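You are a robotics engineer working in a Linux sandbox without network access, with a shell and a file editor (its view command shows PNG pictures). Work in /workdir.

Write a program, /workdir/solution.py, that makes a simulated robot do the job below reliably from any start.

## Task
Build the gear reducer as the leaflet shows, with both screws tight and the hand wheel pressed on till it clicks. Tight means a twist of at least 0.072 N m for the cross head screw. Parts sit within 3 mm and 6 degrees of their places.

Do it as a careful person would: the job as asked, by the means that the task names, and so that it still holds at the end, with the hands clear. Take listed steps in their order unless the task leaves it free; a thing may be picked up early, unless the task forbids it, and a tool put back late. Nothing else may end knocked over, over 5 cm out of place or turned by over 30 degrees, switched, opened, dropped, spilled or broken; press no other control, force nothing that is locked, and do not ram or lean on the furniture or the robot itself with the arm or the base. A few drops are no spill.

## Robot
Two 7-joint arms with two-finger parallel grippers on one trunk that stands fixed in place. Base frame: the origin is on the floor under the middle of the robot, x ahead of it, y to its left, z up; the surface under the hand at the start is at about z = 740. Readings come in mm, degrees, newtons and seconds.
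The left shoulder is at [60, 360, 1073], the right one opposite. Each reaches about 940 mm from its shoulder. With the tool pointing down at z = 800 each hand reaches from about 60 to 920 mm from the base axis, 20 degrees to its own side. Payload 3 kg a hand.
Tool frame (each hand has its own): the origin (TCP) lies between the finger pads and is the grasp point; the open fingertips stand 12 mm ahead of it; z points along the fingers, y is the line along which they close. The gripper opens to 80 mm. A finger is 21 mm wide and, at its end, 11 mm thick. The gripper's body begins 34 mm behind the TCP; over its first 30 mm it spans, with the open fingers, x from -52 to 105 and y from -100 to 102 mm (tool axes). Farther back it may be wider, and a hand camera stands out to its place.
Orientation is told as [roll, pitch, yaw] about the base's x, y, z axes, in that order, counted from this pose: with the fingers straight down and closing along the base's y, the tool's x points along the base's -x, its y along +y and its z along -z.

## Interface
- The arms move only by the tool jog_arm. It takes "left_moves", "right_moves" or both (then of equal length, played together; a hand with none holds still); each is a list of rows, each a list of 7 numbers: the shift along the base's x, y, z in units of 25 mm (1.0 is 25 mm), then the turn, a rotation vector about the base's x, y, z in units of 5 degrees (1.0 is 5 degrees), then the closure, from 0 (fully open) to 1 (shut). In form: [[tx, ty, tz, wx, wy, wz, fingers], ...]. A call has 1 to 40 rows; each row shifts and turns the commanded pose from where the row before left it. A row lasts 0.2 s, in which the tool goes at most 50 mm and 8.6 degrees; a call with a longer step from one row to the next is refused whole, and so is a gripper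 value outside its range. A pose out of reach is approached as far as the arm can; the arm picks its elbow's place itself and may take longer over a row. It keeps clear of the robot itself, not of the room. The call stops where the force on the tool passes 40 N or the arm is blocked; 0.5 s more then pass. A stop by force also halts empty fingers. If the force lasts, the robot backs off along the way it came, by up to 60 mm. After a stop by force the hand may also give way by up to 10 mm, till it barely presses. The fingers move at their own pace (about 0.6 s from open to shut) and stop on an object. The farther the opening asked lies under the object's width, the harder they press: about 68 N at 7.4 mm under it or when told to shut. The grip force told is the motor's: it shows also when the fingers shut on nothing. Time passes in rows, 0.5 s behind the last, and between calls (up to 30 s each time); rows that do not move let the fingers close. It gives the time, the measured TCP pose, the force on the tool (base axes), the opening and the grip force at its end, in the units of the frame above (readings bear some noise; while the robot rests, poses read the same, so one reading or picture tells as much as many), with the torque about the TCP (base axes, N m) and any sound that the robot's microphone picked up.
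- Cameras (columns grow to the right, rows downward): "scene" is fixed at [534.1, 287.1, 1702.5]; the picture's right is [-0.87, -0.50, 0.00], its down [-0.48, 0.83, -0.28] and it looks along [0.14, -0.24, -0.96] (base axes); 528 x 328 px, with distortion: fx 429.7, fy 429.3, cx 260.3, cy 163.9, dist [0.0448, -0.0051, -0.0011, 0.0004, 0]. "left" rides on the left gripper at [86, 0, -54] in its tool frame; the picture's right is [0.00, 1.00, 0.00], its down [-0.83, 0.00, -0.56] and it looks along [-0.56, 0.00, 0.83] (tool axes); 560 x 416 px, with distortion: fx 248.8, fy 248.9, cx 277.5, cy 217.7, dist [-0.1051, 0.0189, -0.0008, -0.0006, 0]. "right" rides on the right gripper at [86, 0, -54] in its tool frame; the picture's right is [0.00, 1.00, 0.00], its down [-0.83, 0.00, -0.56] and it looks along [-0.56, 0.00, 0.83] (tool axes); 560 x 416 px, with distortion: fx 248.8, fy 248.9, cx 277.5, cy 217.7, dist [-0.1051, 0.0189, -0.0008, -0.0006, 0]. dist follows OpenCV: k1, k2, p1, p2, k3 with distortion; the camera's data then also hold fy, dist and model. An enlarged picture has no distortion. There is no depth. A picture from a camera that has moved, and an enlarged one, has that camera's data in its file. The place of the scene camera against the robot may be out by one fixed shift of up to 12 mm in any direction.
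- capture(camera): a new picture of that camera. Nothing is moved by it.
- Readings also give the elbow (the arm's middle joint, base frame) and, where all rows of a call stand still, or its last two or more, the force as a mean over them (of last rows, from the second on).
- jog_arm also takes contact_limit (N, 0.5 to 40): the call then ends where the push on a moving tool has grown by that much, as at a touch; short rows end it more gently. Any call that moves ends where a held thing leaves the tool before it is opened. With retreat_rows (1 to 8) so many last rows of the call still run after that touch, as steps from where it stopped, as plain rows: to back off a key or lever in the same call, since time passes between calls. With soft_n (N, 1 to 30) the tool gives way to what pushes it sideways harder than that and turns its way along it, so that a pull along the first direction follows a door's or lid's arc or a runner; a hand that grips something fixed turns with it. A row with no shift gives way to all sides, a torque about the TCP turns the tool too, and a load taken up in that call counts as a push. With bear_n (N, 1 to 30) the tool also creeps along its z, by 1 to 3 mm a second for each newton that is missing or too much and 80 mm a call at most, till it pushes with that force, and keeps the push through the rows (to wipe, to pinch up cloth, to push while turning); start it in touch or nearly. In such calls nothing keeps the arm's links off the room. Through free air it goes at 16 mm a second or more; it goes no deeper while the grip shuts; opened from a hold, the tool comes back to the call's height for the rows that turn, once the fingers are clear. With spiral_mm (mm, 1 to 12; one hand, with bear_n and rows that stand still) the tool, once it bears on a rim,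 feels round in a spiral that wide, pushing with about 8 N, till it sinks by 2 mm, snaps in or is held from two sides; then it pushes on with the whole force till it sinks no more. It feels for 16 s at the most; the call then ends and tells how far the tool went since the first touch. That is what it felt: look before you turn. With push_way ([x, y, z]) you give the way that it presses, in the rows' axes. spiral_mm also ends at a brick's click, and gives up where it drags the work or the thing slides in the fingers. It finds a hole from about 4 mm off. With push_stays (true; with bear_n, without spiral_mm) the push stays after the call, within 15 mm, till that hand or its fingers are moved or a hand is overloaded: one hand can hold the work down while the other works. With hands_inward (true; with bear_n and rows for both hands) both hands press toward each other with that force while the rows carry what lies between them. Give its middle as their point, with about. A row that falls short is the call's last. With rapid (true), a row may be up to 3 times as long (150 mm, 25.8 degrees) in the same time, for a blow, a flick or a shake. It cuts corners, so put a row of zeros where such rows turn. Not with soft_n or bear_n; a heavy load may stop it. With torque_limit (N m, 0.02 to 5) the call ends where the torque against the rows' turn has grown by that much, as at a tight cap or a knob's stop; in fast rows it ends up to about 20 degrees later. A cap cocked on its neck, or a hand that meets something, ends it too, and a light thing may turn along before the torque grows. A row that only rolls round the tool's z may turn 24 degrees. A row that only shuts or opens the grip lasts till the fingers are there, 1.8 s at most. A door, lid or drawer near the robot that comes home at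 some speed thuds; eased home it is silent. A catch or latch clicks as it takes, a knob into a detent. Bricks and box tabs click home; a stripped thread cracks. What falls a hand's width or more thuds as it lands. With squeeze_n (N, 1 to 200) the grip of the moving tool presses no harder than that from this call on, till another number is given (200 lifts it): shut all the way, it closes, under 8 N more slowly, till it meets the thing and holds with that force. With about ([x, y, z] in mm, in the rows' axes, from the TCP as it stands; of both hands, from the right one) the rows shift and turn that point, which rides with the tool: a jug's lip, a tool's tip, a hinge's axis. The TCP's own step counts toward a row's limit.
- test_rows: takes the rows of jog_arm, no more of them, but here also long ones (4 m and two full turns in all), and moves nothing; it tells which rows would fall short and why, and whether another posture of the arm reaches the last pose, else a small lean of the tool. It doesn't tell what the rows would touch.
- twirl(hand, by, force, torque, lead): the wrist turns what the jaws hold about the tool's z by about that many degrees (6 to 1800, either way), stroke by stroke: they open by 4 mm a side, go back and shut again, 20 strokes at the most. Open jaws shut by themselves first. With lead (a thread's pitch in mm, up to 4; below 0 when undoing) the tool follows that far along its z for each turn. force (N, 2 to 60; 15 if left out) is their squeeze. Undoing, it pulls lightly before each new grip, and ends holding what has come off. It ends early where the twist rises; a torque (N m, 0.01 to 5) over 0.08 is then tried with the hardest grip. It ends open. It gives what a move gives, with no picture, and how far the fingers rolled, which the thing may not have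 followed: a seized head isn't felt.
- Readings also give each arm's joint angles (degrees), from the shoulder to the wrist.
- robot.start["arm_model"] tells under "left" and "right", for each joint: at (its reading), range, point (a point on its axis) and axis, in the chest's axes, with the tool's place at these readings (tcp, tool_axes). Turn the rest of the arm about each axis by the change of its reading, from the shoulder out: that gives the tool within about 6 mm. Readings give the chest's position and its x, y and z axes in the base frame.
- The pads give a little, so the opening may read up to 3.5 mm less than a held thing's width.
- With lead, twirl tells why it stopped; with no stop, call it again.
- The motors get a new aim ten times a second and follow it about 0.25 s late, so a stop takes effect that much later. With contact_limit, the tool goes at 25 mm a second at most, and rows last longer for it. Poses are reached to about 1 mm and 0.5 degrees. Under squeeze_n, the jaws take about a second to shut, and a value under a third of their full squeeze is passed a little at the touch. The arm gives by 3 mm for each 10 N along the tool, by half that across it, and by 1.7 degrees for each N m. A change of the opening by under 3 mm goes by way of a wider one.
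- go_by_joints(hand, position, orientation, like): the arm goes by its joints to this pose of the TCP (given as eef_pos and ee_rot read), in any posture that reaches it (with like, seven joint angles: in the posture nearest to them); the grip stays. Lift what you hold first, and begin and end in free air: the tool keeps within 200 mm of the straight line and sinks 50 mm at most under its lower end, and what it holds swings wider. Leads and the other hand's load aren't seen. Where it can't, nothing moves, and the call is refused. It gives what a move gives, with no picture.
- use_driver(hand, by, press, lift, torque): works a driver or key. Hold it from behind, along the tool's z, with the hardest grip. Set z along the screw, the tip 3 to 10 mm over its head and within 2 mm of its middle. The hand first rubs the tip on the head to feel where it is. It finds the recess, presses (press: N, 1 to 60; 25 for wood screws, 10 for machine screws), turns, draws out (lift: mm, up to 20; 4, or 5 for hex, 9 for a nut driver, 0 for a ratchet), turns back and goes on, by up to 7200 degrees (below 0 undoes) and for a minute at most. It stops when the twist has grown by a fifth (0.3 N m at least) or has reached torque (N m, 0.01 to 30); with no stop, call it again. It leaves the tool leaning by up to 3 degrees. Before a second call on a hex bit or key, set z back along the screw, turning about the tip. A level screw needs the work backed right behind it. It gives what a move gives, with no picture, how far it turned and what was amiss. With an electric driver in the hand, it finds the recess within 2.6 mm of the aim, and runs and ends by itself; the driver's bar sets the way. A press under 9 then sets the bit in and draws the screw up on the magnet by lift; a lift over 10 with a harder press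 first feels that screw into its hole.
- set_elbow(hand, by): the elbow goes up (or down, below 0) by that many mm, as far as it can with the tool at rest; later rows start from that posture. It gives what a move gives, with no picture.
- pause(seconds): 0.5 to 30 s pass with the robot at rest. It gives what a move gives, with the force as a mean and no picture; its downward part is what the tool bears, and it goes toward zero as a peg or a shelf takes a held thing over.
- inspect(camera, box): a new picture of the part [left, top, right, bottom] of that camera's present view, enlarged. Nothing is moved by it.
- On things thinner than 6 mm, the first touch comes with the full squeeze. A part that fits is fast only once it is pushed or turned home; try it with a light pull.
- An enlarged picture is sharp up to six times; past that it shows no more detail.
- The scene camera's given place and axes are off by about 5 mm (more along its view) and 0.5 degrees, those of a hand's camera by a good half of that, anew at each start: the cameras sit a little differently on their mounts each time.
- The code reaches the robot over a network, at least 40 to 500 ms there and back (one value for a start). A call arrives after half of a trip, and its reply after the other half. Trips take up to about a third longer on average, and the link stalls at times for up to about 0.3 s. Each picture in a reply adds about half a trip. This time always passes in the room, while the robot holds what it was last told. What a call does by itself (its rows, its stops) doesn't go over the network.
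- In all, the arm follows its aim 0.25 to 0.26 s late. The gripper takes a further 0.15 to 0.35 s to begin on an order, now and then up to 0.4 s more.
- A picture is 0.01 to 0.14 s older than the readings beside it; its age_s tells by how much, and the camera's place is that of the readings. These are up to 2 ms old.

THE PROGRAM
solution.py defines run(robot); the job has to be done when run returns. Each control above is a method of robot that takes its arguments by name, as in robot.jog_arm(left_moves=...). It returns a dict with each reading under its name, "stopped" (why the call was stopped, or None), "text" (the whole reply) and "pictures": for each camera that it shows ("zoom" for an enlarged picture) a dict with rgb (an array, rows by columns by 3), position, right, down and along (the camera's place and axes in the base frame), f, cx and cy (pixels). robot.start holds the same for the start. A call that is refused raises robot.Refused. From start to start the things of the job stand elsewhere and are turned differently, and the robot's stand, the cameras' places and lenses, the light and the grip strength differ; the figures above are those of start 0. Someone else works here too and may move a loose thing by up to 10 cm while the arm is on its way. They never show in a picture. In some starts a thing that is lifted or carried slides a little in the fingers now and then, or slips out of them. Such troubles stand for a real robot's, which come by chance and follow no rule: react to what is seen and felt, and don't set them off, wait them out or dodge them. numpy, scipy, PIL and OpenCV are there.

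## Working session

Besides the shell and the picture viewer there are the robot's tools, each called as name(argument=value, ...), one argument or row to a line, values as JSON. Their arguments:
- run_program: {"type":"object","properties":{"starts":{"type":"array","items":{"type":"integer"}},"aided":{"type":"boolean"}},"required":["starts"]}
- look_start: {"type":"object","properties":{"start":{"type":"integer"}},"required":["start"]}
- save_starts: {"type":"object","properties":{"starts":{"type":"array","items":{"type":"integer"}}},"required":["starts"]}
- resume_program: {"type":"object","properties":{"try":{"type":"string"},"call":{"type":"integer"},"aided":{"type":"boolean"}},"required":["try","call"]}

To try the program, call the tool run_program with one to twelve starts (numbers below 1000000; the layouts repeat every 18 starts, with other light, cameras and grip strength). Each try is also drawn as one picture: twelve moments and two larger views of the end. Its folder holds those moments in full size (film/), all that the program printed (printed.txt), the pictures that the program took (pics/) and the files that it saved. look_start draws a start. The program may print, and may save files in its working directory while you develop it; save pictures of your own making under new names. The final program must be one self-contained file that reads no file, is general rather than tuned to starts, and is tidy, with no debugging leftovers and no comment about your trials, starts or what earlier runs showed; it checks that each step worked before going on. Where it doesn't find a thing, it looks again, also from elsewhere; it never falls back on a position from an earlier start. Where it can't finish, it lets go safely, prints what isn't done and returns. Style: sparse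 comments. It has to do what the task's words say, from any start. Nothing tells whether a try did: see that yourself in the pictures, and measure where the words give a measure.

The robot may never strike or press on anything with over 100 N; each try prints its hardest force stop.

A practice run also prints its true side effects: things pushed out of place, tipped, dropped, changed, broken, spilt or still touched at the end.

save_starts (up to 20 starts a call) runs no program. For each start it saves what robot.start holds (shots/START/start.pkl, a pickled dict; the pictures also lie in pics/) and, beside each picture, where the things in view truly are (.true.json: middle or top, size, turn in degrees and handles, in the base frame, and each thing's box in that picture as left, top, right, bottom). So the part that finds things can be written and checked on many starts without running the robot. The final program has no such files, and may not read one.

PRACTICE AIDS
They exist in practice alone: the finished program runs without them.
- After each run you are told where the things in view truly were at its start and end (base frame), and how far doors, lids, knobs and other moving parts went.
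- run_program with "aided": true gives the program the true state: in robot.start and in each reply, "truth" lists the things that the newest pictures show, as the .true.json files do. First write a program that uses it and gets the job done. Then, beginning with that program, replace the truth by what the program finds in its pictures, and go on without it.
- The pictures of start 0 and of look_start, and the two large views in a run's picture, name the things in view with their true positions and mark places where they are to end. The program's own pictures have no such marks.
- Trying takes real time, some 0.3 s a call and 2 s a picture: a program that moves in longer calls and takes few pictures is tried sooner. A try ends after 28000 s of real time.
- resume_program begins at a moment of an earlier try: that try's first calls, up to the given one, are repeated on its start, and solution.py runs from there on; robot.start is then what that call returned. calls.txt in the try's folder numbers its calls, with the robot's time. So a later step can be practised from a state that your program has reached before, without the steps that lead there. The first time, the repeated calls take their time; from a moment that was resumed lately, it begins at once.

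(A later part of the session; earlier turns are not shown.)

```bash
cd /workdir; wc -l src/*.py dev.py strip.py; cat build.sh; cat src/a_geom.py
```

```text
   428 src/a_geom.py
   236 src/b_parts.py
   195 src/c_arm.py
   253 src/d_cell.py
   375 src/e_find.py
   340 src/f_job.py
   102 dev.py
    25 strip.py
  1954 total
#!/bin/bash
cd /workdir; cat src/[a-y]_*.py dev.py > solution.py
if [ -n "$2" ]; then echo "STATE = '$(base64 -w0 $2)'" >> solution.py; else echo "STATE = None" >> solution.py; fi
cat ${1:-exp.py} >> solution.py; python3 -m py_compile solution.py
import functools
import itertools

import cv2
import numpy as np
from scipy import ndimage
from scipy.spatial import cKDTree
from scipy.spatial.transform import Rotation

TABLE = 740.0
UP = np.array([0.0, 0.0, 1.0])
DOWNWARD = np.diag([-1.0, 1.0, -1.0])


# ---------------------------------------------------------------- geometry

def rot(vector):
    return Rotation.from_rotvec(np.asarray(vector, float), degrees=True).as_matrix()


def rotvec(matrix):
    return Rotation.from_matrix(matrix[:3, :3]).as_rotvec(degrees=True)


def frame(place=(0, 0, 0), turn=None):
    pose = np.eye(4)
    pose[:3, 3] = place
    if turn is not None:
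        pose[:3, :3] = turn if np.ndim(turn) == 2 else rot([0, 0, turn])
    return pose


def inv(pose):
    return np.linalg.inv(pose)


def carry(pose, points):
    return np.asarray(points, float) @ pose[:3, :3].T + pose[:3, 3]


def shifted(pose, by):
    return frame(by) @ pose


def raised(pose, height):
    return shifted(pose, height * UP)


def nudged(pose, step):
    """The pose shifted by step[:3] and turned about its own origin by step[3:], in the outer axes."""
    return frame(pose[:3, 3] + step[:3], rot(step[3:]) @ pose[:3, :3])


def difference(a, b):
    return np.r_[a[:3, 3] - b[:3, 3], rotvec(a[:3, :3] @ b[:3, :3].T)]


def yaw_of(pose):
    return np.degrees(np.arctan2(pose[1, 0], pose[0, 0]))


def turn_between(a, b):
    axis = np.cross(a, b)
    return rot(axis * np.degrees(np.arctan2(norm(axis), a @ b)) / max(norm(axis), 1e-9))


def lean_of(pose):
    return np.degrees(np.arccos(np.clip(pose[2, 2], -1, 1)))


def wrap(angle, period=360.0):
    return (angle + period / 2) % period - period / 2


def norm(vector):
    return float(np.linalg.norm(vector))


def polar(radius, degrees):
    angle = np.radians(degrees)
    return np.stack([radius * np.cos(angle), radius * np.sin(angle)], -1)


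# ---------------------------------------------------------------- shapes

class Round:
    """A body of revolution; the profile lists (z, radius) from the bottom up."""

    def __init__(self, profile, at=(0, 0), rims=None):
        self.z, self.r = np.array(profile, float).T
        self.at, self.low, self.high = np.array(at, float), self.z[0], self.z[-1]
        self.rims = range(len(profile)) if rims is None else rims
        self.box = np.array([[*self.at - self.r.max(), self.low], [*self.at + self.r.max(), self.high]])

    def contains(self, points):
        z = points[..., 2]
        away = np.hypot(points[..., 0] - self.at[0], points[..., 1] - self.at[1])
        return away < np.interp(z, self.z, self.r, left=0, right=0)

    def lines(self, eye, pitch, hollow):
        for i in self.rims:
            count = max(16, int(2 * np.pi * self.r[i] / pitch))
            angles = np.arange(count) * 360 / count
            yield (np.c_[self.at + polar(self.r[i], angles), np.full(count, self.z[i])],
                   np.c_[polar(1, angles + 90), np.zeros(count)])
        toward = eye[:2] - self.at
        for i in range(len(self.z) - 1):
            if not hollow and self.r[i] == self.r[i + 1] and norm(toward) > 2 * self.r[i]:
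                middle = np.degrees(np.arctan2(toward[1], toward[0]))
                half = np.degrees(np.arccos(self.r[i] / norm(toward)))
                for side in self.at + polar(self.r[i], np.array([middle - half, middle + half])):
                    yield segment([*side, self.z[i]], [*side, self.z[i + 1]], pitch)


class Prism:
    """An upright prism whose outline can be seen whole from its middle."""

    def __init__(self, outline, low, high, at=(0, 0), levels=None, uprights=True):
        self.at = np.array(at, float)
        self.outline = np.array(outline, float)
        self.low, self.high, self.uprights = low, high, uprights
        self.levels = (low, high) if levels is None else levels
        self.box = np.array([[*self.at + self.outline.min(0), low], [*self.at + self.outline.max(0), high]])
        after = np.roll(self.outline, -1, 0)
        dense = np.concatenate([np.linspace(a, b, 60) for a, b in zip(self.outline, after)])
        self.reach = np.interp(np.linspace(-np.pi, np.pi, 1441), np.arctan2(dense[:, 1], dense[:, 0]),
                               np.hypot(*dense.T), period=2 * np.pi)

    def contains(self, points):
        x, y, z = points[..., 0] - self.at[0], points[..., 1] - self.at[1], points[..., 2]
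        reach = self.reach[np.rint(np.arctan2(y, x) * 720 / np.pi + 720).astype(int)]
        return (z > self.low) & (z < self.high) & (np.hypot(x, y) < reach)

    def lines(self, eye, pitch, hollow):
        corners = self.outline + self.at
        for a, b in zip(corners, np.roll(corners, -1, 0)):
            for z in self.levels:
                yield segment([*a, z], [*b, z], pitch)
            if self.uprights:
                yield segment([*a, self.low], [*a, self.high], pitch)


class Strokes:
    """Free lines that only count as edges."""

    def __init__(self, pairs):
        self.pairs = pairs

    def lines(self, eye, pitch, hollow):
        return [segment(a, b, pitch) for a, b in self.pairs]


def segment(a, b, pitch):
    a, b = np.array(a, float), np.array(b, float)
    count = max(1, int(norm(b - a) / pitch))
    share = (np.arange(count) + 0.5)[:, None] / count
    return a + share * (b - a), np.tile((b - a) / norm(b - a), (count, 1))


def rectangle(length, width):
    return np.array([[1, 1], [-1, 1], [-1, -1], [1, -1]]) * [length / 2, width / 2]


def hexagon(across, turn=0.0):
    return polar(across / np.sqrt(3), np.arange(6) * 60 + turn)


RAY = np.r_[0.5:6:0.5, 6:30:1.0, 30:170:2.5]


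def crossing(box, points, ways):
    """How far from its point each ray enters the box and leaves it."""
    first, second = (box[:, :, None] - points.T) / (ways.T + 1e-12)
    return np.minimum(first, second).max(0).clip(RAY[0]), np.maximum(first, second).min(0).clip(max=RAY[-1])


class Shape:
    def __init__(self, bodies, holes=(), marks=(), pitch=1.0):
        self.bodies, self.holes, self.marks, self.pitch = bodies, holes, marks, pitch

    def contains(self, points, bodies=None):
        inside = np.any([body.contains(points) for body in bodies or self.bodies], 0)
        for hole in self.holes:
            inside[inside] = ~hole.contains(points[inside])
        return inside

    def hides(self, points, ways):
        hidden = np.zeros(len(points), bool)
        for body in self.bodies:
            enter, leave = crossing(body.box, points, ways)
            rays = np.flatnonzero((enter < leave) & ~hidden)
            if len(rays):
                ray, step = np.nonzero((RAY >= enter[rays, None]) & (RAY <= leave[rays, None]))
                rays = rays[ray]
                hidden[rays[self.contains(points[rays] + ways[rays] * RAY[step, None], [body])]] = True
        return hidden

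    def edges(self, eye):
        lines = [line for group in (self.bodies, self.holes, self.marks) for item in group
                 for line in item.lines(eye, self.pitch, group is self.holes)]
        return [np.concatenate(part) for part in zip(*lines)]


class Group:
    """Shapes that keep their places among each other, given as (shape, pose) pairs."""

    def __init__(self, members):
        self.members = members

    def contains(self, points):
        return np.any([shape.contains(carry(inv(pose), points)) for shape, pose in self.members], 0)

    def hides(self, points, ways):
        hidden = np.zeros(len(points), bool)
        for shape, pose in self.members:
            hidden[~hidden] = shape.hides(carry(inv(pose), points[~hidden]), ways[~hidden] @ pose[:3, :3])
        return hidden

    def edges(self, eye):
        lines = [(pose, *shape.edges(carry(inv(pose), eye))) for shape, pose in self.members]
        return (np.concatenate([carry(pose, points) for pose, points, _ in lines]),
                np.concatenate([ways @ pose[:3, :3].T for pose, _, ways in lines]))


# ---------------------------------------------------------------- pictures

class View:
    """A picture without distortion, and the pose of the camera that took it."""

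    def __init__(self, picture, pose=None):
        self.f, self.centre = picture["f"], np.array([picture["cx"], picture["cy"]])
        self.rgb = np.ascontiguousarray(picture["rgb"])
        if picture.get("dist") is not None:
            lens = np.array([[self.f, 0, picture["cx"]], [0, picture["fy"], picture["cy"]], [0, 0, 1]])
            self.rgb = cv2.undistort(self.rgb, lens, np.array(picture["dist"], float))
        if pose is None:
            pose = frame(picture["position"], np.array([picture[k] for k in ("right", "down", "along")]).T)
        self.pose = pose
        self.size = np.array(self.rgb.shape[1::-1])
        self.tone = cv2.GaussianBlur(self.rgb.astype(np.float32) + 25, (0, 0), 0.7)

    @property
    def eye(self):
        return self.pose[:3, 3]

    @property
    def pixels(self):
        return np.stack(np.meshgrid(*map(np.arange, self.size)), -1)

    def project(self, points):
        local = (points - self.eye) @ self.pose[:3, :3]
        return self.centre + self.f * local[..., :2] / np.maximum(local[..., 2:], 1)

    def ground(self, pixels, z):
        flat = (np.asarray(pixels, float) - self.centre) / self.f
        way = np.concatenate([flat, np.ones(flat.shape[:-1] + (1,))], -1) @ self.pose[:3, :3].T
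        return self.eye + way * (z - self.eye[2]) / way[..., 2:]

    def shows(self, pixels, margin=3):
        return ((pixels > margin) & (pixels < self.size - 1 - margin)).all(-1)

    def scale(self, point):
        return self.f / ((point - self.eye) @ self.pose[:3, 2])

    def sample(self, pixels, image=None):
        image = self.tone if image is None else image
        flat = pixels.reshape(-1, 2).astype(np.float32)
        rows = np.resize(flat, (len(flat) // 4096 + 1, 4096, 2))
        values = cv2.remap(image, rows, None, cv2.INTER_LINEAR, borderMode=cv2.BORDER_REPLICATE)
        return values.reshape(-1, *image.shape[2:])[:len(flat)].reshape(pixels.shape[:-1] + image.shape[2:])

    def from_above(self, point, size, scale):
        """What the camera would show round the point if it looked straight down, in so many pixels a mm."""
        pose, count = frame(self.eye, DOWNWARD), int(size * scale)
        x, y, depth = carry(inv(pose), point) * scale
        flat = View({"rgb": np.zeros((count, count, 3)), "f": depth, "cx": count / 2 - x, "cy": count / 2 - y}, pose)
        smooth = cv2.GaussianBlur(self.tone, (0, 0), 0.4 * self.scale(point) / scale)
        flat.tone = self.sample(self.project(flat.ground(flat.pixels, point[2])), smooth)
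        return flat


def outline(view, shape, pose, scene=()):
    """The shape's edge points that the view shows, and their directions, in the shape's frame."""
    points, ways = shape.edges(carry(inv(pose), view.eye))
    world = carry(pose, points)
    keep = view.shows(view.project(world))
    sights = view.eye - world[keep]
    sights /= np.linalg.norm(sights, axis=1, keepdims=True)
    keep[keep] = ~Group([(shape, pose), *scene]).hides(world[keep], sights)
    return points[keep], ways[keep]


def across(view, pose, points, ways):
    pixels = view.project(carry(pose, points))
    along = view.project(carry(pose, points + 0.05 * ways)) - pixels
    along /= np.linalg.norm(along, axis=1, keepdims=True) + 1e-9
    return pixels, np.c_[-along[:, 1], along[:, 0]]


def nearest_edges(view, pixels, normals, reach):
    """Offset along each normal to the likeliest edge in the picture, and that edge's strength."""
    steps = np.arange(-np.ceil(reach) - 1.5, np.ceil(reach) + 2, 0.5)
    line = pixels[:, None] + steps[:, None] * normals[:, None]
    aside = normals[:, None, ::-1] * [1, -1]
    tone = sum(view.sample(line + k * aside) for k in (-1.2, 0, 1.2)) / 3
    slope = np.linalg.norm((tone[:, 2:] - tone[:, :-2]) / tone.mean(1, keepdims=True), axis=2)
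    before, middle, after = slope[:, :-2], slope[:, 1:-1], slope[:, 2:]
    peaks = (middle > before) & (middle >= after)
    best = np.argmax(peaks * np.sqrt(middle) * np.exp(-(steps[2:-2] / reach) ** 2), 1)
    before, middle, after, peaks = (a[np.arange(len(best)), best] for a in (before, middle, after, peaks))
    offset = steps[2:-2][best] + 0.25 * (after - before) / np.maximum(2 * middle - before - after, 1e-6)
    return offset * peaks, middle * peaks


class Fit:
    """A measured pose, the share of its edge points that the pictures bear out, and how many there are."""

    def __init__(self, pose, support, count):
        self.pose, self.support, self.count = pose, support, count


def fit(views, shape, pose, slack, scene=(), reach=2.0, pivot=(0, 0, 0), expect=None):
    """Fits the shape's edges to the pictures; slack tells how far the pivot may be off (mm, degrees)."""
    back = frame(-np.asarray(pivot, float))
    start, pose = (pose if expect is None else expect) @ frame(pivot), pose @ frame(pivot)
    prior = np.diag(1 / np.square(np.asarray(slack, float)))
    for stage, window in enumerate(np.geomspace(reach, min(reach, 0.3), 8)):
        if stage % 3 == 0:
            seen = [outline(view, shape, pose @ back, scene) for view in views]
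        terms = []
        for view, (points, ways) in zip(views, seen):
            if len(points) < 8:
                continue
            points = points - pivot
            pixels, normals = across(view, pose, points, ways)
            width = max(2.0, window * view.scale(pose[:3, 3]))
            offset, strength = nearest_edges(view, pixels, normals, width)
            slopes = np.stack([((view.project(carry(nudged(pose, step), points)) - pixels) * normals).sum(1)
                               for step in np.eye(6) * 0.01], 1) / 0.01
            terms.append((slopes, offset, strength, np.full(len(offset), width)))
        if not terms:
            return Fit(pose @ back, 0.0, 0)
        slopes, offset, strength, width = (np.concatenate(part) for part in zip(*terms))
        step = np.zeros(6)
        for _ in range(4):
            miss = offset - slopes @ step
            weight = np.clip(strength / 0.1, 0, 1) / (1 + (3 * miss / width) ** 2) * 4 / width ** 2
            hessian = slopes.T @ (slopes * weight[:, None]) + prior
            step = np.linalg.solve(hessian, slopes.T @ (weight * offset) - prior @ difference(pose, start))
        pose = nudged(pose, step)
    support = np.mean((np.abs(miss) < 0.5 * width) & (strength > 0.025))
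    return Fit(pose @ back, support, len(miss))


@functools.lru_cache(4)
def edge_maps(view, blur):
    """For twelve directions, how clearly an edge runs across that direction at each pixel."""
    tone = np.log(cv2.GaussianBlur(view.tone, (0, 0), blur))
    gx, gy = (cv2.Sobel(tone, cv2.CV_32F, *order) * (np.hypot(blur, 1) / 8) for order in ((1, 0), (0, 1)))
    xx, xy, yy = (gx * gx).sum(2), (gx * gy).sum(2), (gy * gy).sum(2)
    sizes = [np.sqrt(np.maximum(c * c * xx + 2 * c * s * xy + s * s * yy, 0))
             for c, s in polar(1, np.arange(12) * 15).astype(np.float32)]
    maps = np.array([(sizes[i] - sizes[i - 6]) / (sizes[i] + sizes[i - 6] + 0.04) for i in range(12)])
    maps[:, [0, -1]] = maps[:, :, [0, -1]] = 0
    return maps


def unexplained(view, blur, explained, width):
    """The edge maps without what lies within so many pixels of the explained points."""
    free = np.ones(view.size[::-1], np.uint8)
    for pixel in np.rint(view.project(explained)).astype(int).tolist():
        cv2.circle(free, pixel, round(width), 0, -1)
    return edge_maps(view, blur) * free


def map_numbers(normals):
    return np.rint(np.arctan2(normals[:, 1], normals[:, 0]) * 12 / np.pi).astype(int) % 12


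def search(view, shape, poses, radius, scene=(), grain=0.5, level=True):
    """Shifts each pose by up to radius mm, level or across the view; gives (score, pose), best first."""
    scale = view.scale(poses[0][:3, 3])
    blur = max(0.8, round(grain * scale, 1))
    steps = np.linspace(-radius, radius, 2 * int(np.ceil(radius * scale / max(1.0, 0.8 * blur))) + 1)
    shifts = np.array(list(itertools.product(steps, steps))) @ (np.eye(3) if level else view.pose[:3, :3].T)[:2]
    return scan(view, edge_maps(view, blur), shape, poses, shifts, scene)


def scan(view, maps, shape, poses, shifts, scene):
    moves, found = (shifts @ view.pose[:3, :3]).astype(np.float32), []
    for pose in poses:
        points, ways = outline(view, shape, pose, scene)
        if len(points) < 8:
            continue
        every = 1 + len(points) // 500
        layers = map_numbers(across(view, pose, points[::every], ways[::every])[1])
        local = carry(inv(view.pose) @ pose, points[::every]).astype(np.float32)
        x, y, depth = (local[:, k] + moves[:, k, None] for k in range(3))
        u, v = (np.clip(float(view.f) * a / depth + float(centre + 0.5), 0, size - 1).astype(np.int32)
                for a, centre, size in zip((x, y), view.centre, view.size.tolist()))
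        score = maps[layers, v, u].mean(1)
        found.append((float(score.max()), shifted(pose, shifts[np.argmax(score)])))
    return sorted(found, key=lambda entry: -entry[0]) or [(0.0, poses[0])]


def sweep(view, kind, point, radius, explained):
    """Slides a part's sketch over the point's level, turned every way; edges at the explained points don't
    count. Gives (evidence, pose) for the best place of each turn."""
    scale = 1.3 / kind.grain
    flat = view.from_above(point, 2 * radius + 1.3 * kind.size, scale)
    steps = int(radius * scale)
    maps = (100 * unexplained(flat, 0.8, explained, max(1.0, scale))).astype(np.int16)
    windows = np.lib.stride_tricks.sliding_window_view(maps, (2 * steps + 1,) * 2, axis=(1, 2))
    facing, centred = frame(point, turn_between(UP, flat.eye - point)), frame(-kind.middle)
    found = []
    for attitude in kind.attitudes:
        points, ways = outline(flat, kind.sketch, facing @ attitude @ centred)
        for turn in np.linspace(0, 360, int(2 * kind.size / kind.grain), endpoint=False):
            pose = facing @ frame(turn=turn) @ attitude
            pixels, normals = across(flat, pose @ centred, points, ways)
            u, v = np.clip(np.rint(pixels).astype(int) - steps, 0, windows.shape[1] - 1).T
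            cells = np.unique(np.ravel_multi_index((map_numbers(normals), v, u), windows.shape[:3]))
            evidence = windows[np.unravel_index(cells, windows.shape[:3])].sum(0, dtype=np.int32)
            best = np.unravel_index(np.argmax(evidence), evidence.shape)
            place = flat.ground(flat.project(point) + best[::-1] - steps, point[2])
            seen_from_there = turn_between(point - flat.eye, place - flat.eye) @ pose[:3, :3]
            found.append((evidence[best] / 100 / np.sqrt(len(cells)), frame(place, seen_from_there) @ centred))
    return found
```

```bash
cd /workdir; cat src/b_parts.py
```

```text
# ---------------------------------------------------------------- the kit

PLATE, POST_TOP, FLANGE_TOP = 13.6, 59.0, 21.3
AXLES = (-46.3, -6.0, 34.3)
POSTS = (-80.0, 80.0)
HOLDER_SLOTS = (-86.0, -43.0, 0.0, 43.0, 86.0)


def teeth(count, phase):
    """Outline of an involute gear of module 2."""
    radii = np.array([count - 2.5, count - 0.7, count + 0.7, count + 2.0])
    roll = np.arccos(np.minimum(1, count * np.cos(np.radians(20)) / radii))
    half = np.degrees((np.pi / 2 - 0.05) / count + 0.0149 - np.tan(roll) + roll)
    return np.concatenate([polar(np.r_[radii, radii[::-1]], np.r_[-half, half[::-1]] + (k + phase) * 360 / count)
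                           for k in range(count)])


def bore(radius, chamfer, low, high, at=(0, 0)):
    return Round([(low, radius + chamfer), (low + chamfer, radius), (high - chamfer, radius),
                  (high, radius + chamfer)], at)


def flat(outline, z, at=(0, 0)):
    return Prism(outline, z, z, at, levels=[z], uprights=False)


def gear_shape(wheels, height):
    bodies = [Prism(teeth(count, phase), low, high, uprights=False) for count, phase, low, high in wheels]
    bodies.append(Round([(bodies[-1].high, 9.5), (height - 0.4, 9.5), (height, 9.1)], rims=[0, 2]))
    return Shape(bodies, [Prism(hexagon(10.8, 30), 0, height, uprights=False)], pitch=0.8)


def shaft_shape(length):
    return Shape([Round([(0, 3), (1, 3.95), (12, 3.95)], rims=[0, 1]), Prism(hexagon(9.9, 30), 12, 47),
                  Prism(hexagon(8.1, 30), 47, 48.4, levels=[48.4], uprights=False),
                  Round([(48.4, 3.95), (length - 1, 3.95), (length, 3)], rims=[1, 2])], pitch=0.6)


class Grip:
    """A place on a part's axis for the pads: its height, its width, and how far ahead of the TCP it best lies."""

    def __init__(self, height, width, ahead):
        self.point, self.width, self.ahead = np.array([0.0, 0.0, height]), width, ahead


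class Kind:
    """A sort of part. It stands on its origin, looks the same after a turn by the period, and can rest at
    the given tilts. Its first grip is the usual one; spins tells at which turns the pads fit, and how badly."""

    def __init__(self, name, shape, grips=(), rests=(0,), period=0, spins=None):
        self.name, self.shape, self.rests, self.period = name, shape, np.array(rests), period
        self.grips, self.spins = [Grip(*grip) for grip in grips], spins or dict.fromkeys(range(0, 360, 10), 0)
        points = np.concatenate([shape.edges(np.array(eye))[0] for eye in ([900, 0, 0], [0, 900, 0])])
        self.height, self.radius = points[:, 2].max(), np.hypot(*points[:, :2].T).max()
        steps = np.arange(-self.radius, self.radius, 2.5)
        levels = {z for body in shape.bodies for z in (body.low + 0.01, body.high - 0.01)}
        faces = np.array(list(itertools.product(steps, steps, levels)))
        points = np.concatenate([points, faces[shape.contains(faces) & (faces[:, 2] > (0 if grips else 1))]])
        self.cloud = points[np.unique(np.rint(points / 2.2), axis=0, return_index=True)[1]]
        bulk = np.mgrid[-1:1:24j, -1:1:24j, 0.04:0.96:12j].reshape(3, -1).T * np.abs(points).max(0)
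        self.bulk = bulk[shape.contains(bulk)]
        self.middle = np.array([0.0, 0.0, self.height / 2])
        self.size = np.hypot(2 * self.radius, self.height)
        self.seen_at = 14.0 if period == 360 else self.height / 2
        self.turns = [0] if period in (0, 360) else np.arange(0, period, 3.0 if period > 60 else 6.0)
        self.grain = np.clip(min(self.size / 22, self.radius / 4), 0.7, 2.5)
        if period == 360:
            self.sketch = Shape(shape.bodies, shape.holes, shape.marks, self.grain)
            self.attitudes = [frame(turn=rot([0, pitch, 0]) @ rot([roll, 0, 0]))
                              for pitch in (-30, -15, 0, 15, 30) for roll in (0, 30, -30, 90, -90, 180)]
        else:
            self.sketch = Shape([*map(rounded, shape.bodies)], [*map(rounded, shape.holes)], pitch=0.7 * self.grain)
            self.attitudes = [frame(turn=rot([0, tilt, 0])) for tilt in range(0, 181, 15)]


def rounded(body):
    if isinstance(body, Round):
        return body
    radius = np.percentile(body.reach, 70)
    return Round([(body.low, radius), (body.high, radius)])


BASE = Kind("base", Shape(
    [Prism(rectangle(192, 60), 0, PLATE, levels=[PLATE], uprights=False),
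     *[Round([(PLATE, 7), (POST_TOP - 0.4, 7), (POST_TOP, 6.6)], (x, 0), rims=[2]) for x in POSTS]],
    [*[bore(6.95, 0.8, -1, PLATE, (x, 0)) for x in AXLES], *[bore(2.4, 0.6, 45, POST_TOP, (x, 0)) for x in POSTS]],
    [flat(rectangle(30.6, 7.5), PLATE, (AXLES[0], -22.7))], pitch=1.5), period=360)
HOLDER = Kind("holder", Shape([Prism(rectangle(210, 50), 0, 16)], pitch=2.0), period=360)
REST = Kind("bridge rest", Shape(
    [Prism(rectangle(134, 40), 0, 3), *[Prism(rectangle(10, 38), 3, 14, (x, 0)) for x in (-62, 62)]], pitch=2.0),
    period=180)
BUSH = Kind("bush", Shape(
    [Round([(0, 6.3), (0.6, 6.9), (9, 6.9), (9, 9.6), (9.4, 10), (16.3, 10), (16.7, 9.6)], rims=[0, 1, 4, 5, 6])],
    [bore(4.25, 0.8, 0, 16.7)], pitch=0.5), [(13, 20, 9), (4.5, 13.8, 9)], (0, 80, 180))
FLATS = {spin: 0 if spin % 60 else 8 for spin in range(0, 360, 30)}
INPUT_SHAFT = Kind("input shaft", shaft_shape(78), [(44, 10, 4), (62, 8, 6)], [90], 60, FLATS)
SHORT_SHAFT = Kind("short shaft", shaft_shape(60), [(42, 10, 3)], [90], 60, FLATS)
SPACER = Kind("spacer", Shape(
    [Round([(0, 9.1), (0.4, 9.5), (13.1, 9.5), (13.5, 9.1)])], [bore(6.2, 0.8, 0, 13.5)], pitch=0.5),
    [(9, 19, 7)], (0, 90))
DOUBLE_GEAR = Kind("double gear", gear_shape([(26, 0.5, 0, 10), (14, 0, 10, 24)], 35),
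                   [(30.5, 19, 7.5), (17, 31.5, 7), (5, 55.5, 7)], (0, 110, 180), 180)
PINION = Kind("pinion", gear_shape([(14, 0, 0, 10)], 35), [(29.5, 19, 6), (20, 19, 6), (5, 31.5, 7)],
              (0, 100, 180), 180)
OUTPUT_GEAR = Kind("output gear", gear_shape([(26, 0.5, 0, 10)], 21.75), [(17, 19, 7), (5, 55.5, 7)],
                   (0, 90, 150), 180)
BRIDGE = Kind("bridge", Shape(
    [Prism(rectangle(179.5, 25.6), 0, 8)],
    [*[bore(4.3, 1.2, 0, 8, (x, 0)) for x in AXLES], *[bore(2.75, 1.2, 0, 8, (x, 0)) for x in POSTS]],
    [flat(rectangle(31, 5.5), 8, (AXLES[0], -9.8))]), [(4, 26, 4)], (0, 180), 360, {0: 0, 180: 0})
SCREW = Kind("screw", Shape(
    [Round([(0, 2), (0.5, 2.5), (12, 2.5), (12, 4.5), (15.15, 4.5), (16, 3.65)], rims=[0, 3, 4, 5])],
    [Round([(13, 0.1), (16, 2.9)], rims=[1])], pitch=0.3), [(14, 9, 7.5)], (80, 180))
SOCKET = Shape([], marks=[flat(hexagon(10.8, 30), 0)], pitch=0.4)
WHEEL = Kind("hand wheel", Shape(
    [Round([(0, 14.8), (16.2, 14.8), (18, 13.1)])], [bore(4, 0.8, 0, 14)], pitch=0.6),
    [(10, 30, 5)], (0, 90, 180))

GEARS = (DOUBLE_GEAR, PINION, OUTPUT_GEAR)
SHAFTS = (INPUT_SHAFT, SHORT_SHAFT)

# Logarithms of lightness, red over green and blue over green, each against the bare table.
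COLOURS = {BASE: (0.22, 0.02, 0.03), HOLDER: (-0.4, 0.01, 0.04), BRIDGE: (-0.32, -0.22, 0.41),
           BUSH: (-0.28, 0.31, -0.3), SPACER: (-0.85, 0.02, 0.01), PINION: (-0.3, 0.18, -0.72),
           DOUBLE_GEAR: (0.14, 0.04, -0.02), OUTPUT_GEAR: (-0.48, -0.38, -0.25), WHEEL: (-0.44, 0.75, -0.02),
           INPUT_SHAFT: (-0.85, 0.02, 0.02), SHORT_SHAFT: (-0.1, 0.02, 0.035), SCREW: (-0.1, 0.02, 0.035)}


class Seat:
    """Where a part belongs on the base, how far it travels once it has entered, the ways it may be turned,
    the shaft that keys it, the gear that it has to mesh with, and how much of the way it may slide by itself."""

    def __init__(self, x, z, entry, turns=range(0, 360, 10), shaft=None, mesh=None, drop=0.0):
        self.place, self.entry, self.turns = np.array([x, 0, z]), entry, turns
        self.shaft, self.mesh, self.drop = shaft, mesh, drop

    @property
    def local(self):
        return frame(self.place, yaw_of(self.shaft.local) if self.shaft and self.shaft.known else 0)


class Part:
    """One thing of the kit. Its pose is counted from the part it rides on, and is None while not known."""

    def __init__(self, kind, pose=None, host=None, seat=None):
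        self.kind, self.local, self.host, self.seat = kind, pose, host, seat
        self.last_seen, self.handy, self.misses, self.failures = None, False, 0, []

    @property
    def known(self):
        return self.local is not None and (self.host is None or self.host.known)

    def forget(self):
        if self.known:
            self.last_seen = self.pose
        self.local = self.host = None
        self.handy = False

    @property
    def pose(self):
        return self.local if self.host is None else self.host.pose @ self.local

    @pose.setter
    def pose(self, pose):
        self.local = pose if self.host is None else inv(self.host.pose) @ pose

    @property
    def middle(self):
        return carry(self.pose, self.kind.middle)

    def doubt(self, tools):
        """A cost for poses of the hand that are like those that have failed with this part."""
        alike = [(np.abs(tools - failed) < [0.2, 0.2, 0.2, 15]).all((-2, -1)) for failed in self.failures]
        return 10 * np.sum(alike, 0)


# ---------------------------------------------------------------- the hand

WRIST = 207.0
MOUNT = frame([86, 0, -54], np.array([[0, 1, 0], [-0.827, 0, -0.5622], [-0.5622, 0, 0.827]]).T)


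def finger_edges(opening):
    """The edges of the fingers that the hand's own camera sees, in the tool frame."""
    strokes = [((8.6, 9.4, -4.9), (8.6, 9.4, 8.7)), ((8.6, 14.3, -4.9), (8.6, 14.3, 8.7)),
               ((8.6, 1, 9.66), (8.6, 13.3, 9.66)), ((-9.3, 1, -5.2), (-9.3, 6.5, -5.2)),
               ((7.6, 8, -5.9), (-8.3, 8, -5.9)), ((10.15, 17.4, -10.35), (10.15, 25.2, -22.35)),
               ((-10.35, 11, -10.35), (-10.35, 17.3, -22.35))]
    both = [(np.array(pair) + [0, opening / 2, 0]) * [1, side, 1] for pair in strokes for side in (-1, 1)]
    return Shape([], marks=[Strokes(both)], pitch=0.7)


@functools.lru_cache
def hand_boxes(opening):
    """Rows of (low, high) corners in the tool frame: the two fingers first, then the rest of the hand."""
    finger = np.array([[[-9, 0, -6], [9, 14, 12]], [[-10.5, 8, -15], [10.5, 21, -6]],
                       [[-10.5, 12, -35], [10.5, 27, -15]]]) + [0, opening / 2, 0]
    rest = [[[-33, -104, -55], [33, 104, -33.5]], [[-42, -104, -130], [42, 104, -55]],
            [[-53, -22, -130], [-20, 22, -43.5]], [[68, -26, -130], [102, 26, -52]],
            [[42, -65, -130], [75, 65, -62]], [[33, -30, -130], [107, 30, -62]]]
    return np.concatenate([finger, np.sort(finger * [1, -1, 1], axis=1), rest])


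class Hand:
    """The hand as something that hides things from a camera."""

    def __init__(self, opening):
        self.boxes = np.concatenate([hand_boxes(opening)[:6], [[[-18, -102, -70], [18, 102, -34]]]])
        self.boxes[[0, 3], 1, 2] = 10

    def hides(self, points, ways):
        return np.any([np.less(*crossing(box, points, ways)) for box in self.boxes], 0)


CORNERS = np.array([[i, j, k] for i in (0, 1) for j in (0, 1) for k in (0, 1)])


def clearance(tool, boxes, cloud, least=15.0):
    """The least distance from the boxes of a hand at that pose to the points, if it is under the one given."""
    x, y, z = local = tool[:3, :3].T @ cloud.T - (tool[:3, 3] @ tool[:3, :3])[:, None]
    for low, high in boxes:
        (x0, y0, z0), (x1, y1, z1) = low - least, high + least
        near = local[:, (x > x0) & (x < x1) & (y > y0) & (y < y1) & (z > z0) & (z < z1)]
        if near.size:
            outside = np.maximum(np.maximum(low[:, None] - near, near - high[:, None]), 0)
            least = min(least, np.sqrt((outside ** 2).sum(0).min()))
        if least == 0:
            break
    return least


def lowest(tool, boxes):
    up, middles, halves = tool[..., 2, :3], boxes.mean(1), np.ptp(boxes, axis=1) / 2
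    return (up @ middles.T - np.abs(up) @ halves.T).min(-1) + tool[..., 2, 3]
```

```bash
cd /workdir; cat src/c_arm.py
```

```text
class Trouble(Exception):
    """A step did not go as it should."""


def tool_turn(yaw, pitch=0.0, roll=0.0):
    return Rotation.from_euler("xyz", [roll, pitch, yaw], degrees=True).as_matrix() @ DOWNWARD


def tool_heading(pose):
    return np.degrees(np.arctan2(-pose[..., 1, 0] - pose[..., 0, 1], pose[..., 1, 1] - pose[..., 0, 0]))


def tool_lean(pose):
    """The rotation vector that follows a tool's heading."""
    lean = np.array([pose[1, 2], -pose[0, 2], 0])
    return lean * np.degrees(np.arctan2(norm(lean), -pose[2, 2])) / max(norm(lean), 1e-9)


def wrist_clear(pose):
    return pose[..., 2, 3] - WRIST * pose[..., 2, 2] > TABLE + 112


class Arm:
    def __init__(self, robot, name):
        self.robot, self.name, self.side = robot, name, 1 if name == "left" else -1
        self.shoulder = np.array([60.0, 360.0 * self.side, 1073.0])
        self.reply = robot.start
        self.lens = robot.start["pictures"][name]
        self.pose, self.samples = self.measured(), 1
        self.closure = 0.0
        self.mount = MOUNT
        self.heard = ""
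        self.part = self.hold = self.grip = None
        self.tries = 0

    def reading(self, what):
        return np.array(self.reply[f"{self.name}_{what}"], float)

    def measured(self):
        roll, pitch, yaw = self.reading("ee_rot")
        return frame(self.reading("eef_pos"), tool_turn(yaw, pitch, roll))

    @property
    def opening(self):
        return float(self.reading("opening"))

    @property
    def loaded(self):
        return self.part is not None and self.opening > self.grip.width / 2

    def bearing(self, pose):
        return np.degrees(np.arctan2(pose[..., 1, 3] - self.shoulder[1], pose[..., 0, 3] - self.shoulder[0]))

    def twist(self, pose):
        """About what the last joint would read at that pose."""
        return wrap(self.side * (tool_heading(pose) - self.bearing(pose)) + 45) - 45

    def spare_reach(self, pose):
        axis = pose[..., :3, 2]
        wrist = pose[..., :3, 3] - WRIST * axis - self.shoulder
        along = (wrist * axis).sum(-1)
        return 719 - np.hypot(np.sqrt((wrist ** 2).sum(-1) - along ** 2) - 88, along)

    def strain(self, pose):
        """How awkward poses are for the arm; without end for those that it can't take."""
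        spare, wound = self.spare_reach(pose), np.abs(self.twist(pose) + 47)
        possible = (np.minimum(spare, self.spare_reach(raised(pose, 70))) > 3) & (wound < 147) & wrist_clear(pose)
        return np.where(possible, np.maximum(0, 20 - spare) / 5 + np.maximum(0, wound - 100) / 30, np.inf)

    def take_reply(self, reply, goal=None):
        """Readings are noisy, so the told pose is kept and drawn slowly toward them while they agree."""
        self.reply = reply
        self.heard += str(reply.get("heard") or "")
        measured = self.measured()
        if goal is not None and not reply["stopped"]:
            off = difference(measured, goal)
            load = norm(self.reading("force"))
            if norm(off[:3]) < 4 + 2.5 / self.samples + 0.35 * load and norm(off[3:]) < 1.5 + 0.1 * load:
                if load < 2 and norm(difference(goal, self.pose)) > 3:
                    self.samples = min(self.samples + 1, 8)
                    goal = nudged(goal, off / self.samples)
                self.pose = goal
                return True
        self.pose, self.samples = measured, 1
        return False

    def follow(self, poses, **options):
        """Runs through the poses, one a row; tells whether the last was reached."""
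        for first in range(0, len(poses), 40):
            chain = [self.pose, *poses[first:first + 40]]
            rows = [[*map(float, difference(b, a) / [25, 25, 25, 5, 5, 5]), float(self.closure)]
                    for a, b in zip(chain, chain[1:])]
            if not self.take_reply(self.robot.jog_arm(**{f"{self.name}_moves": rows}, **options), chain[-1]):
                return False
        return True

    def line(self, start, goal, pace=35.0, ease=True):
        """Poses along a straight line; the wrist turns the way that its range allows."""
        yaw_a, lean_a, lean_b = tool_heading(start), tool_lean(start), tool_lean(goal)
        swing = self.side * (self.twist(goal) - self.twist(start)) + self.bearing(goal) - self.bearing(start)
        shift = goal[:3, 3] - start[:3, 3]
        rows = max(norm(shift) / pace, (abs(swing) + norm(lean_b - lean_a)) / min(7.5, pace / 2))
        speed = np.ones(max(1, int(np.ceil(rows))))
        if ease and rows > 0.6:
            speed = np.r_[0.4, speed, 0.4]
        return [frame(start[:3, 3] + s * shift, rot(lean_a + s * (lean_b - lean_a)) @ tool_turn(yaw_a + s * swing))
                for s in np.cumsum(speed) / speed.sum()]

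    def move(self, *goals, pace=35.0, **options):
        poses = [self.pose]
        for goal in goals:
            poses += self.line(poses[-1], goal, pace, ease="contact_limit" not in options)
        return self.follow(poses[1:], **options)

    def go(self, *goals, pace=35.0):
        """A move through free air."""
        before = [self.pose, *goals][-2]
        arrived = self.move(*goals, pace=pace)
        if not (arrived or self.reply["stopped"]) and norm(difference(self.pose, goals[-1])) < 15:
            arrived = self.move(goals[-1], pace=pace)
        if self.part is not None and not self.loaded:
            raise Trouble(f"the {self.part.kind.name} slipped out of the fingers")
        if norm(self.reading("force")) > 4.5 and norm(self.rest()) > 4.5:
            self.follow(self.line(self.pose, before, 8)[:4])
            raise Trouble(f"the {self.name} hand met something")
        if not arrived:
            raise Trouble(f"the {self.name} hand did not get where it was sent")

    def rest(self, rows=3):
        self.follow([self.pose] * rows)
        return self.reading("force")

    def touch(self, depth, force, pace):
        """Goes straight down by that much at the most; tells whether something was met."""
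        goal = raised(self.pose, -depth)
        if self.move(goal, pace=pace, contact_limit=force):
            return False
        self.pose = raised(goal, self.pose[2, 3] - goal[2, 3])
        return True

    def bear(self, force, rows=8, wiggle=0.0, spiral=0):
        """Presses straight down with that force and gives way to the sides; the held part may be wiggled."""
        part = self.pose @ inv(self.hold)
        turns = wiggle * np.sin(np.arange(1, rows + 1) * 4 * np.pi / rows)
        self.follow([part @ frame(turn=turn) @ self.hold for turn in turns], bear_n=force, push_way=[0, 0, -1],
                    **{"spiral_mm": spiral} if spiral else {"soft_n": 1})
        self.take_reply(self.reply)
        if not self.loaded:
            raise Trouble(f"the {self.part.kind.name} slipped out of the fingers")
        return self.reading("force")[2]

    def open_to(self, width):
        self.closure = float(np.clip(1 - width / 80, 0, 1))
        for _ in range(3):
            self.follow([self.pose] * 3)
            if self.opening > width - 2:
                break

    def shut(self, force):
        self.closure = 1.0
        self.follow([self.pose] * 6, squeeze_n=force)

    def swivel(self, angle, step, **options):
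        """Turns the hand about the upright through its TCP."""
        turns = np.linspace(0, angle, int(abs(angle) / step) + 2)[1:]
        return self.follow([nudged(self.pose, np.array([0, 0, 0, 0, 0, turn])) for turn in turns], **options)

    def look(self, point=None, size=None, pose=None):
        """A picture of this hand's camera; enlarged so that size mm round the point fill it."""
        camera = (self.pose if pose is None else pose) @ self.mount
        if point is None:
            return View(self.robot.capture(camera=self.name)["pictures"][self.name], camera)
        lens = self.lens
        x, y, depth = carry(inv(camera), point)
        squared = (x * x + y * y) / depth ** 2
        scale = lens["f"] / depth * (1 + lens["dist"][0] * squared + lens["dist"][1] * squared ** 2)
        full = np.array(lens["rgb"].shape[1::-1])
        half = np.clip(size * scale / full[1], 1 / 6.5, 1) * full / 2
        middle = np.clip([lens["cx"] + scale * x, lens["cy"] + scale * y], half, full - half)
        box = [int(v) for v in np.rint(np.r_[middle - half, middle + half])]
        return View(self.robot.inspect(camera=self.name, box=box)["pictures"]["zoom"], camera)

    def calibrate(self):
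        """Finds how the camera sits on the hand from a picture of the fingers."""
        self.open_to(48)
        self.rest(6)
        view, edges = self.look([0, 0, -8], 75, np.eye(4)), finger_edges(48)
        guesses = [frame(self.mount[:3, 2] * depth) for depth in range(-18, 19, 3)]
        found = fit([view], edges, search(view, edges, guesses, 8, level=False)[0][1], [5, 5, 5, 0.2, 0.2, 0.2])
        note("calibrate", self.name, found.support, difference(found.pose, np.eye(4)), view=view, items=[(edges, found.pose)])
        if found.support > 0.75:
            self.mount = inv(found.pose) @ self.mount
        return found.support > 0.75
```

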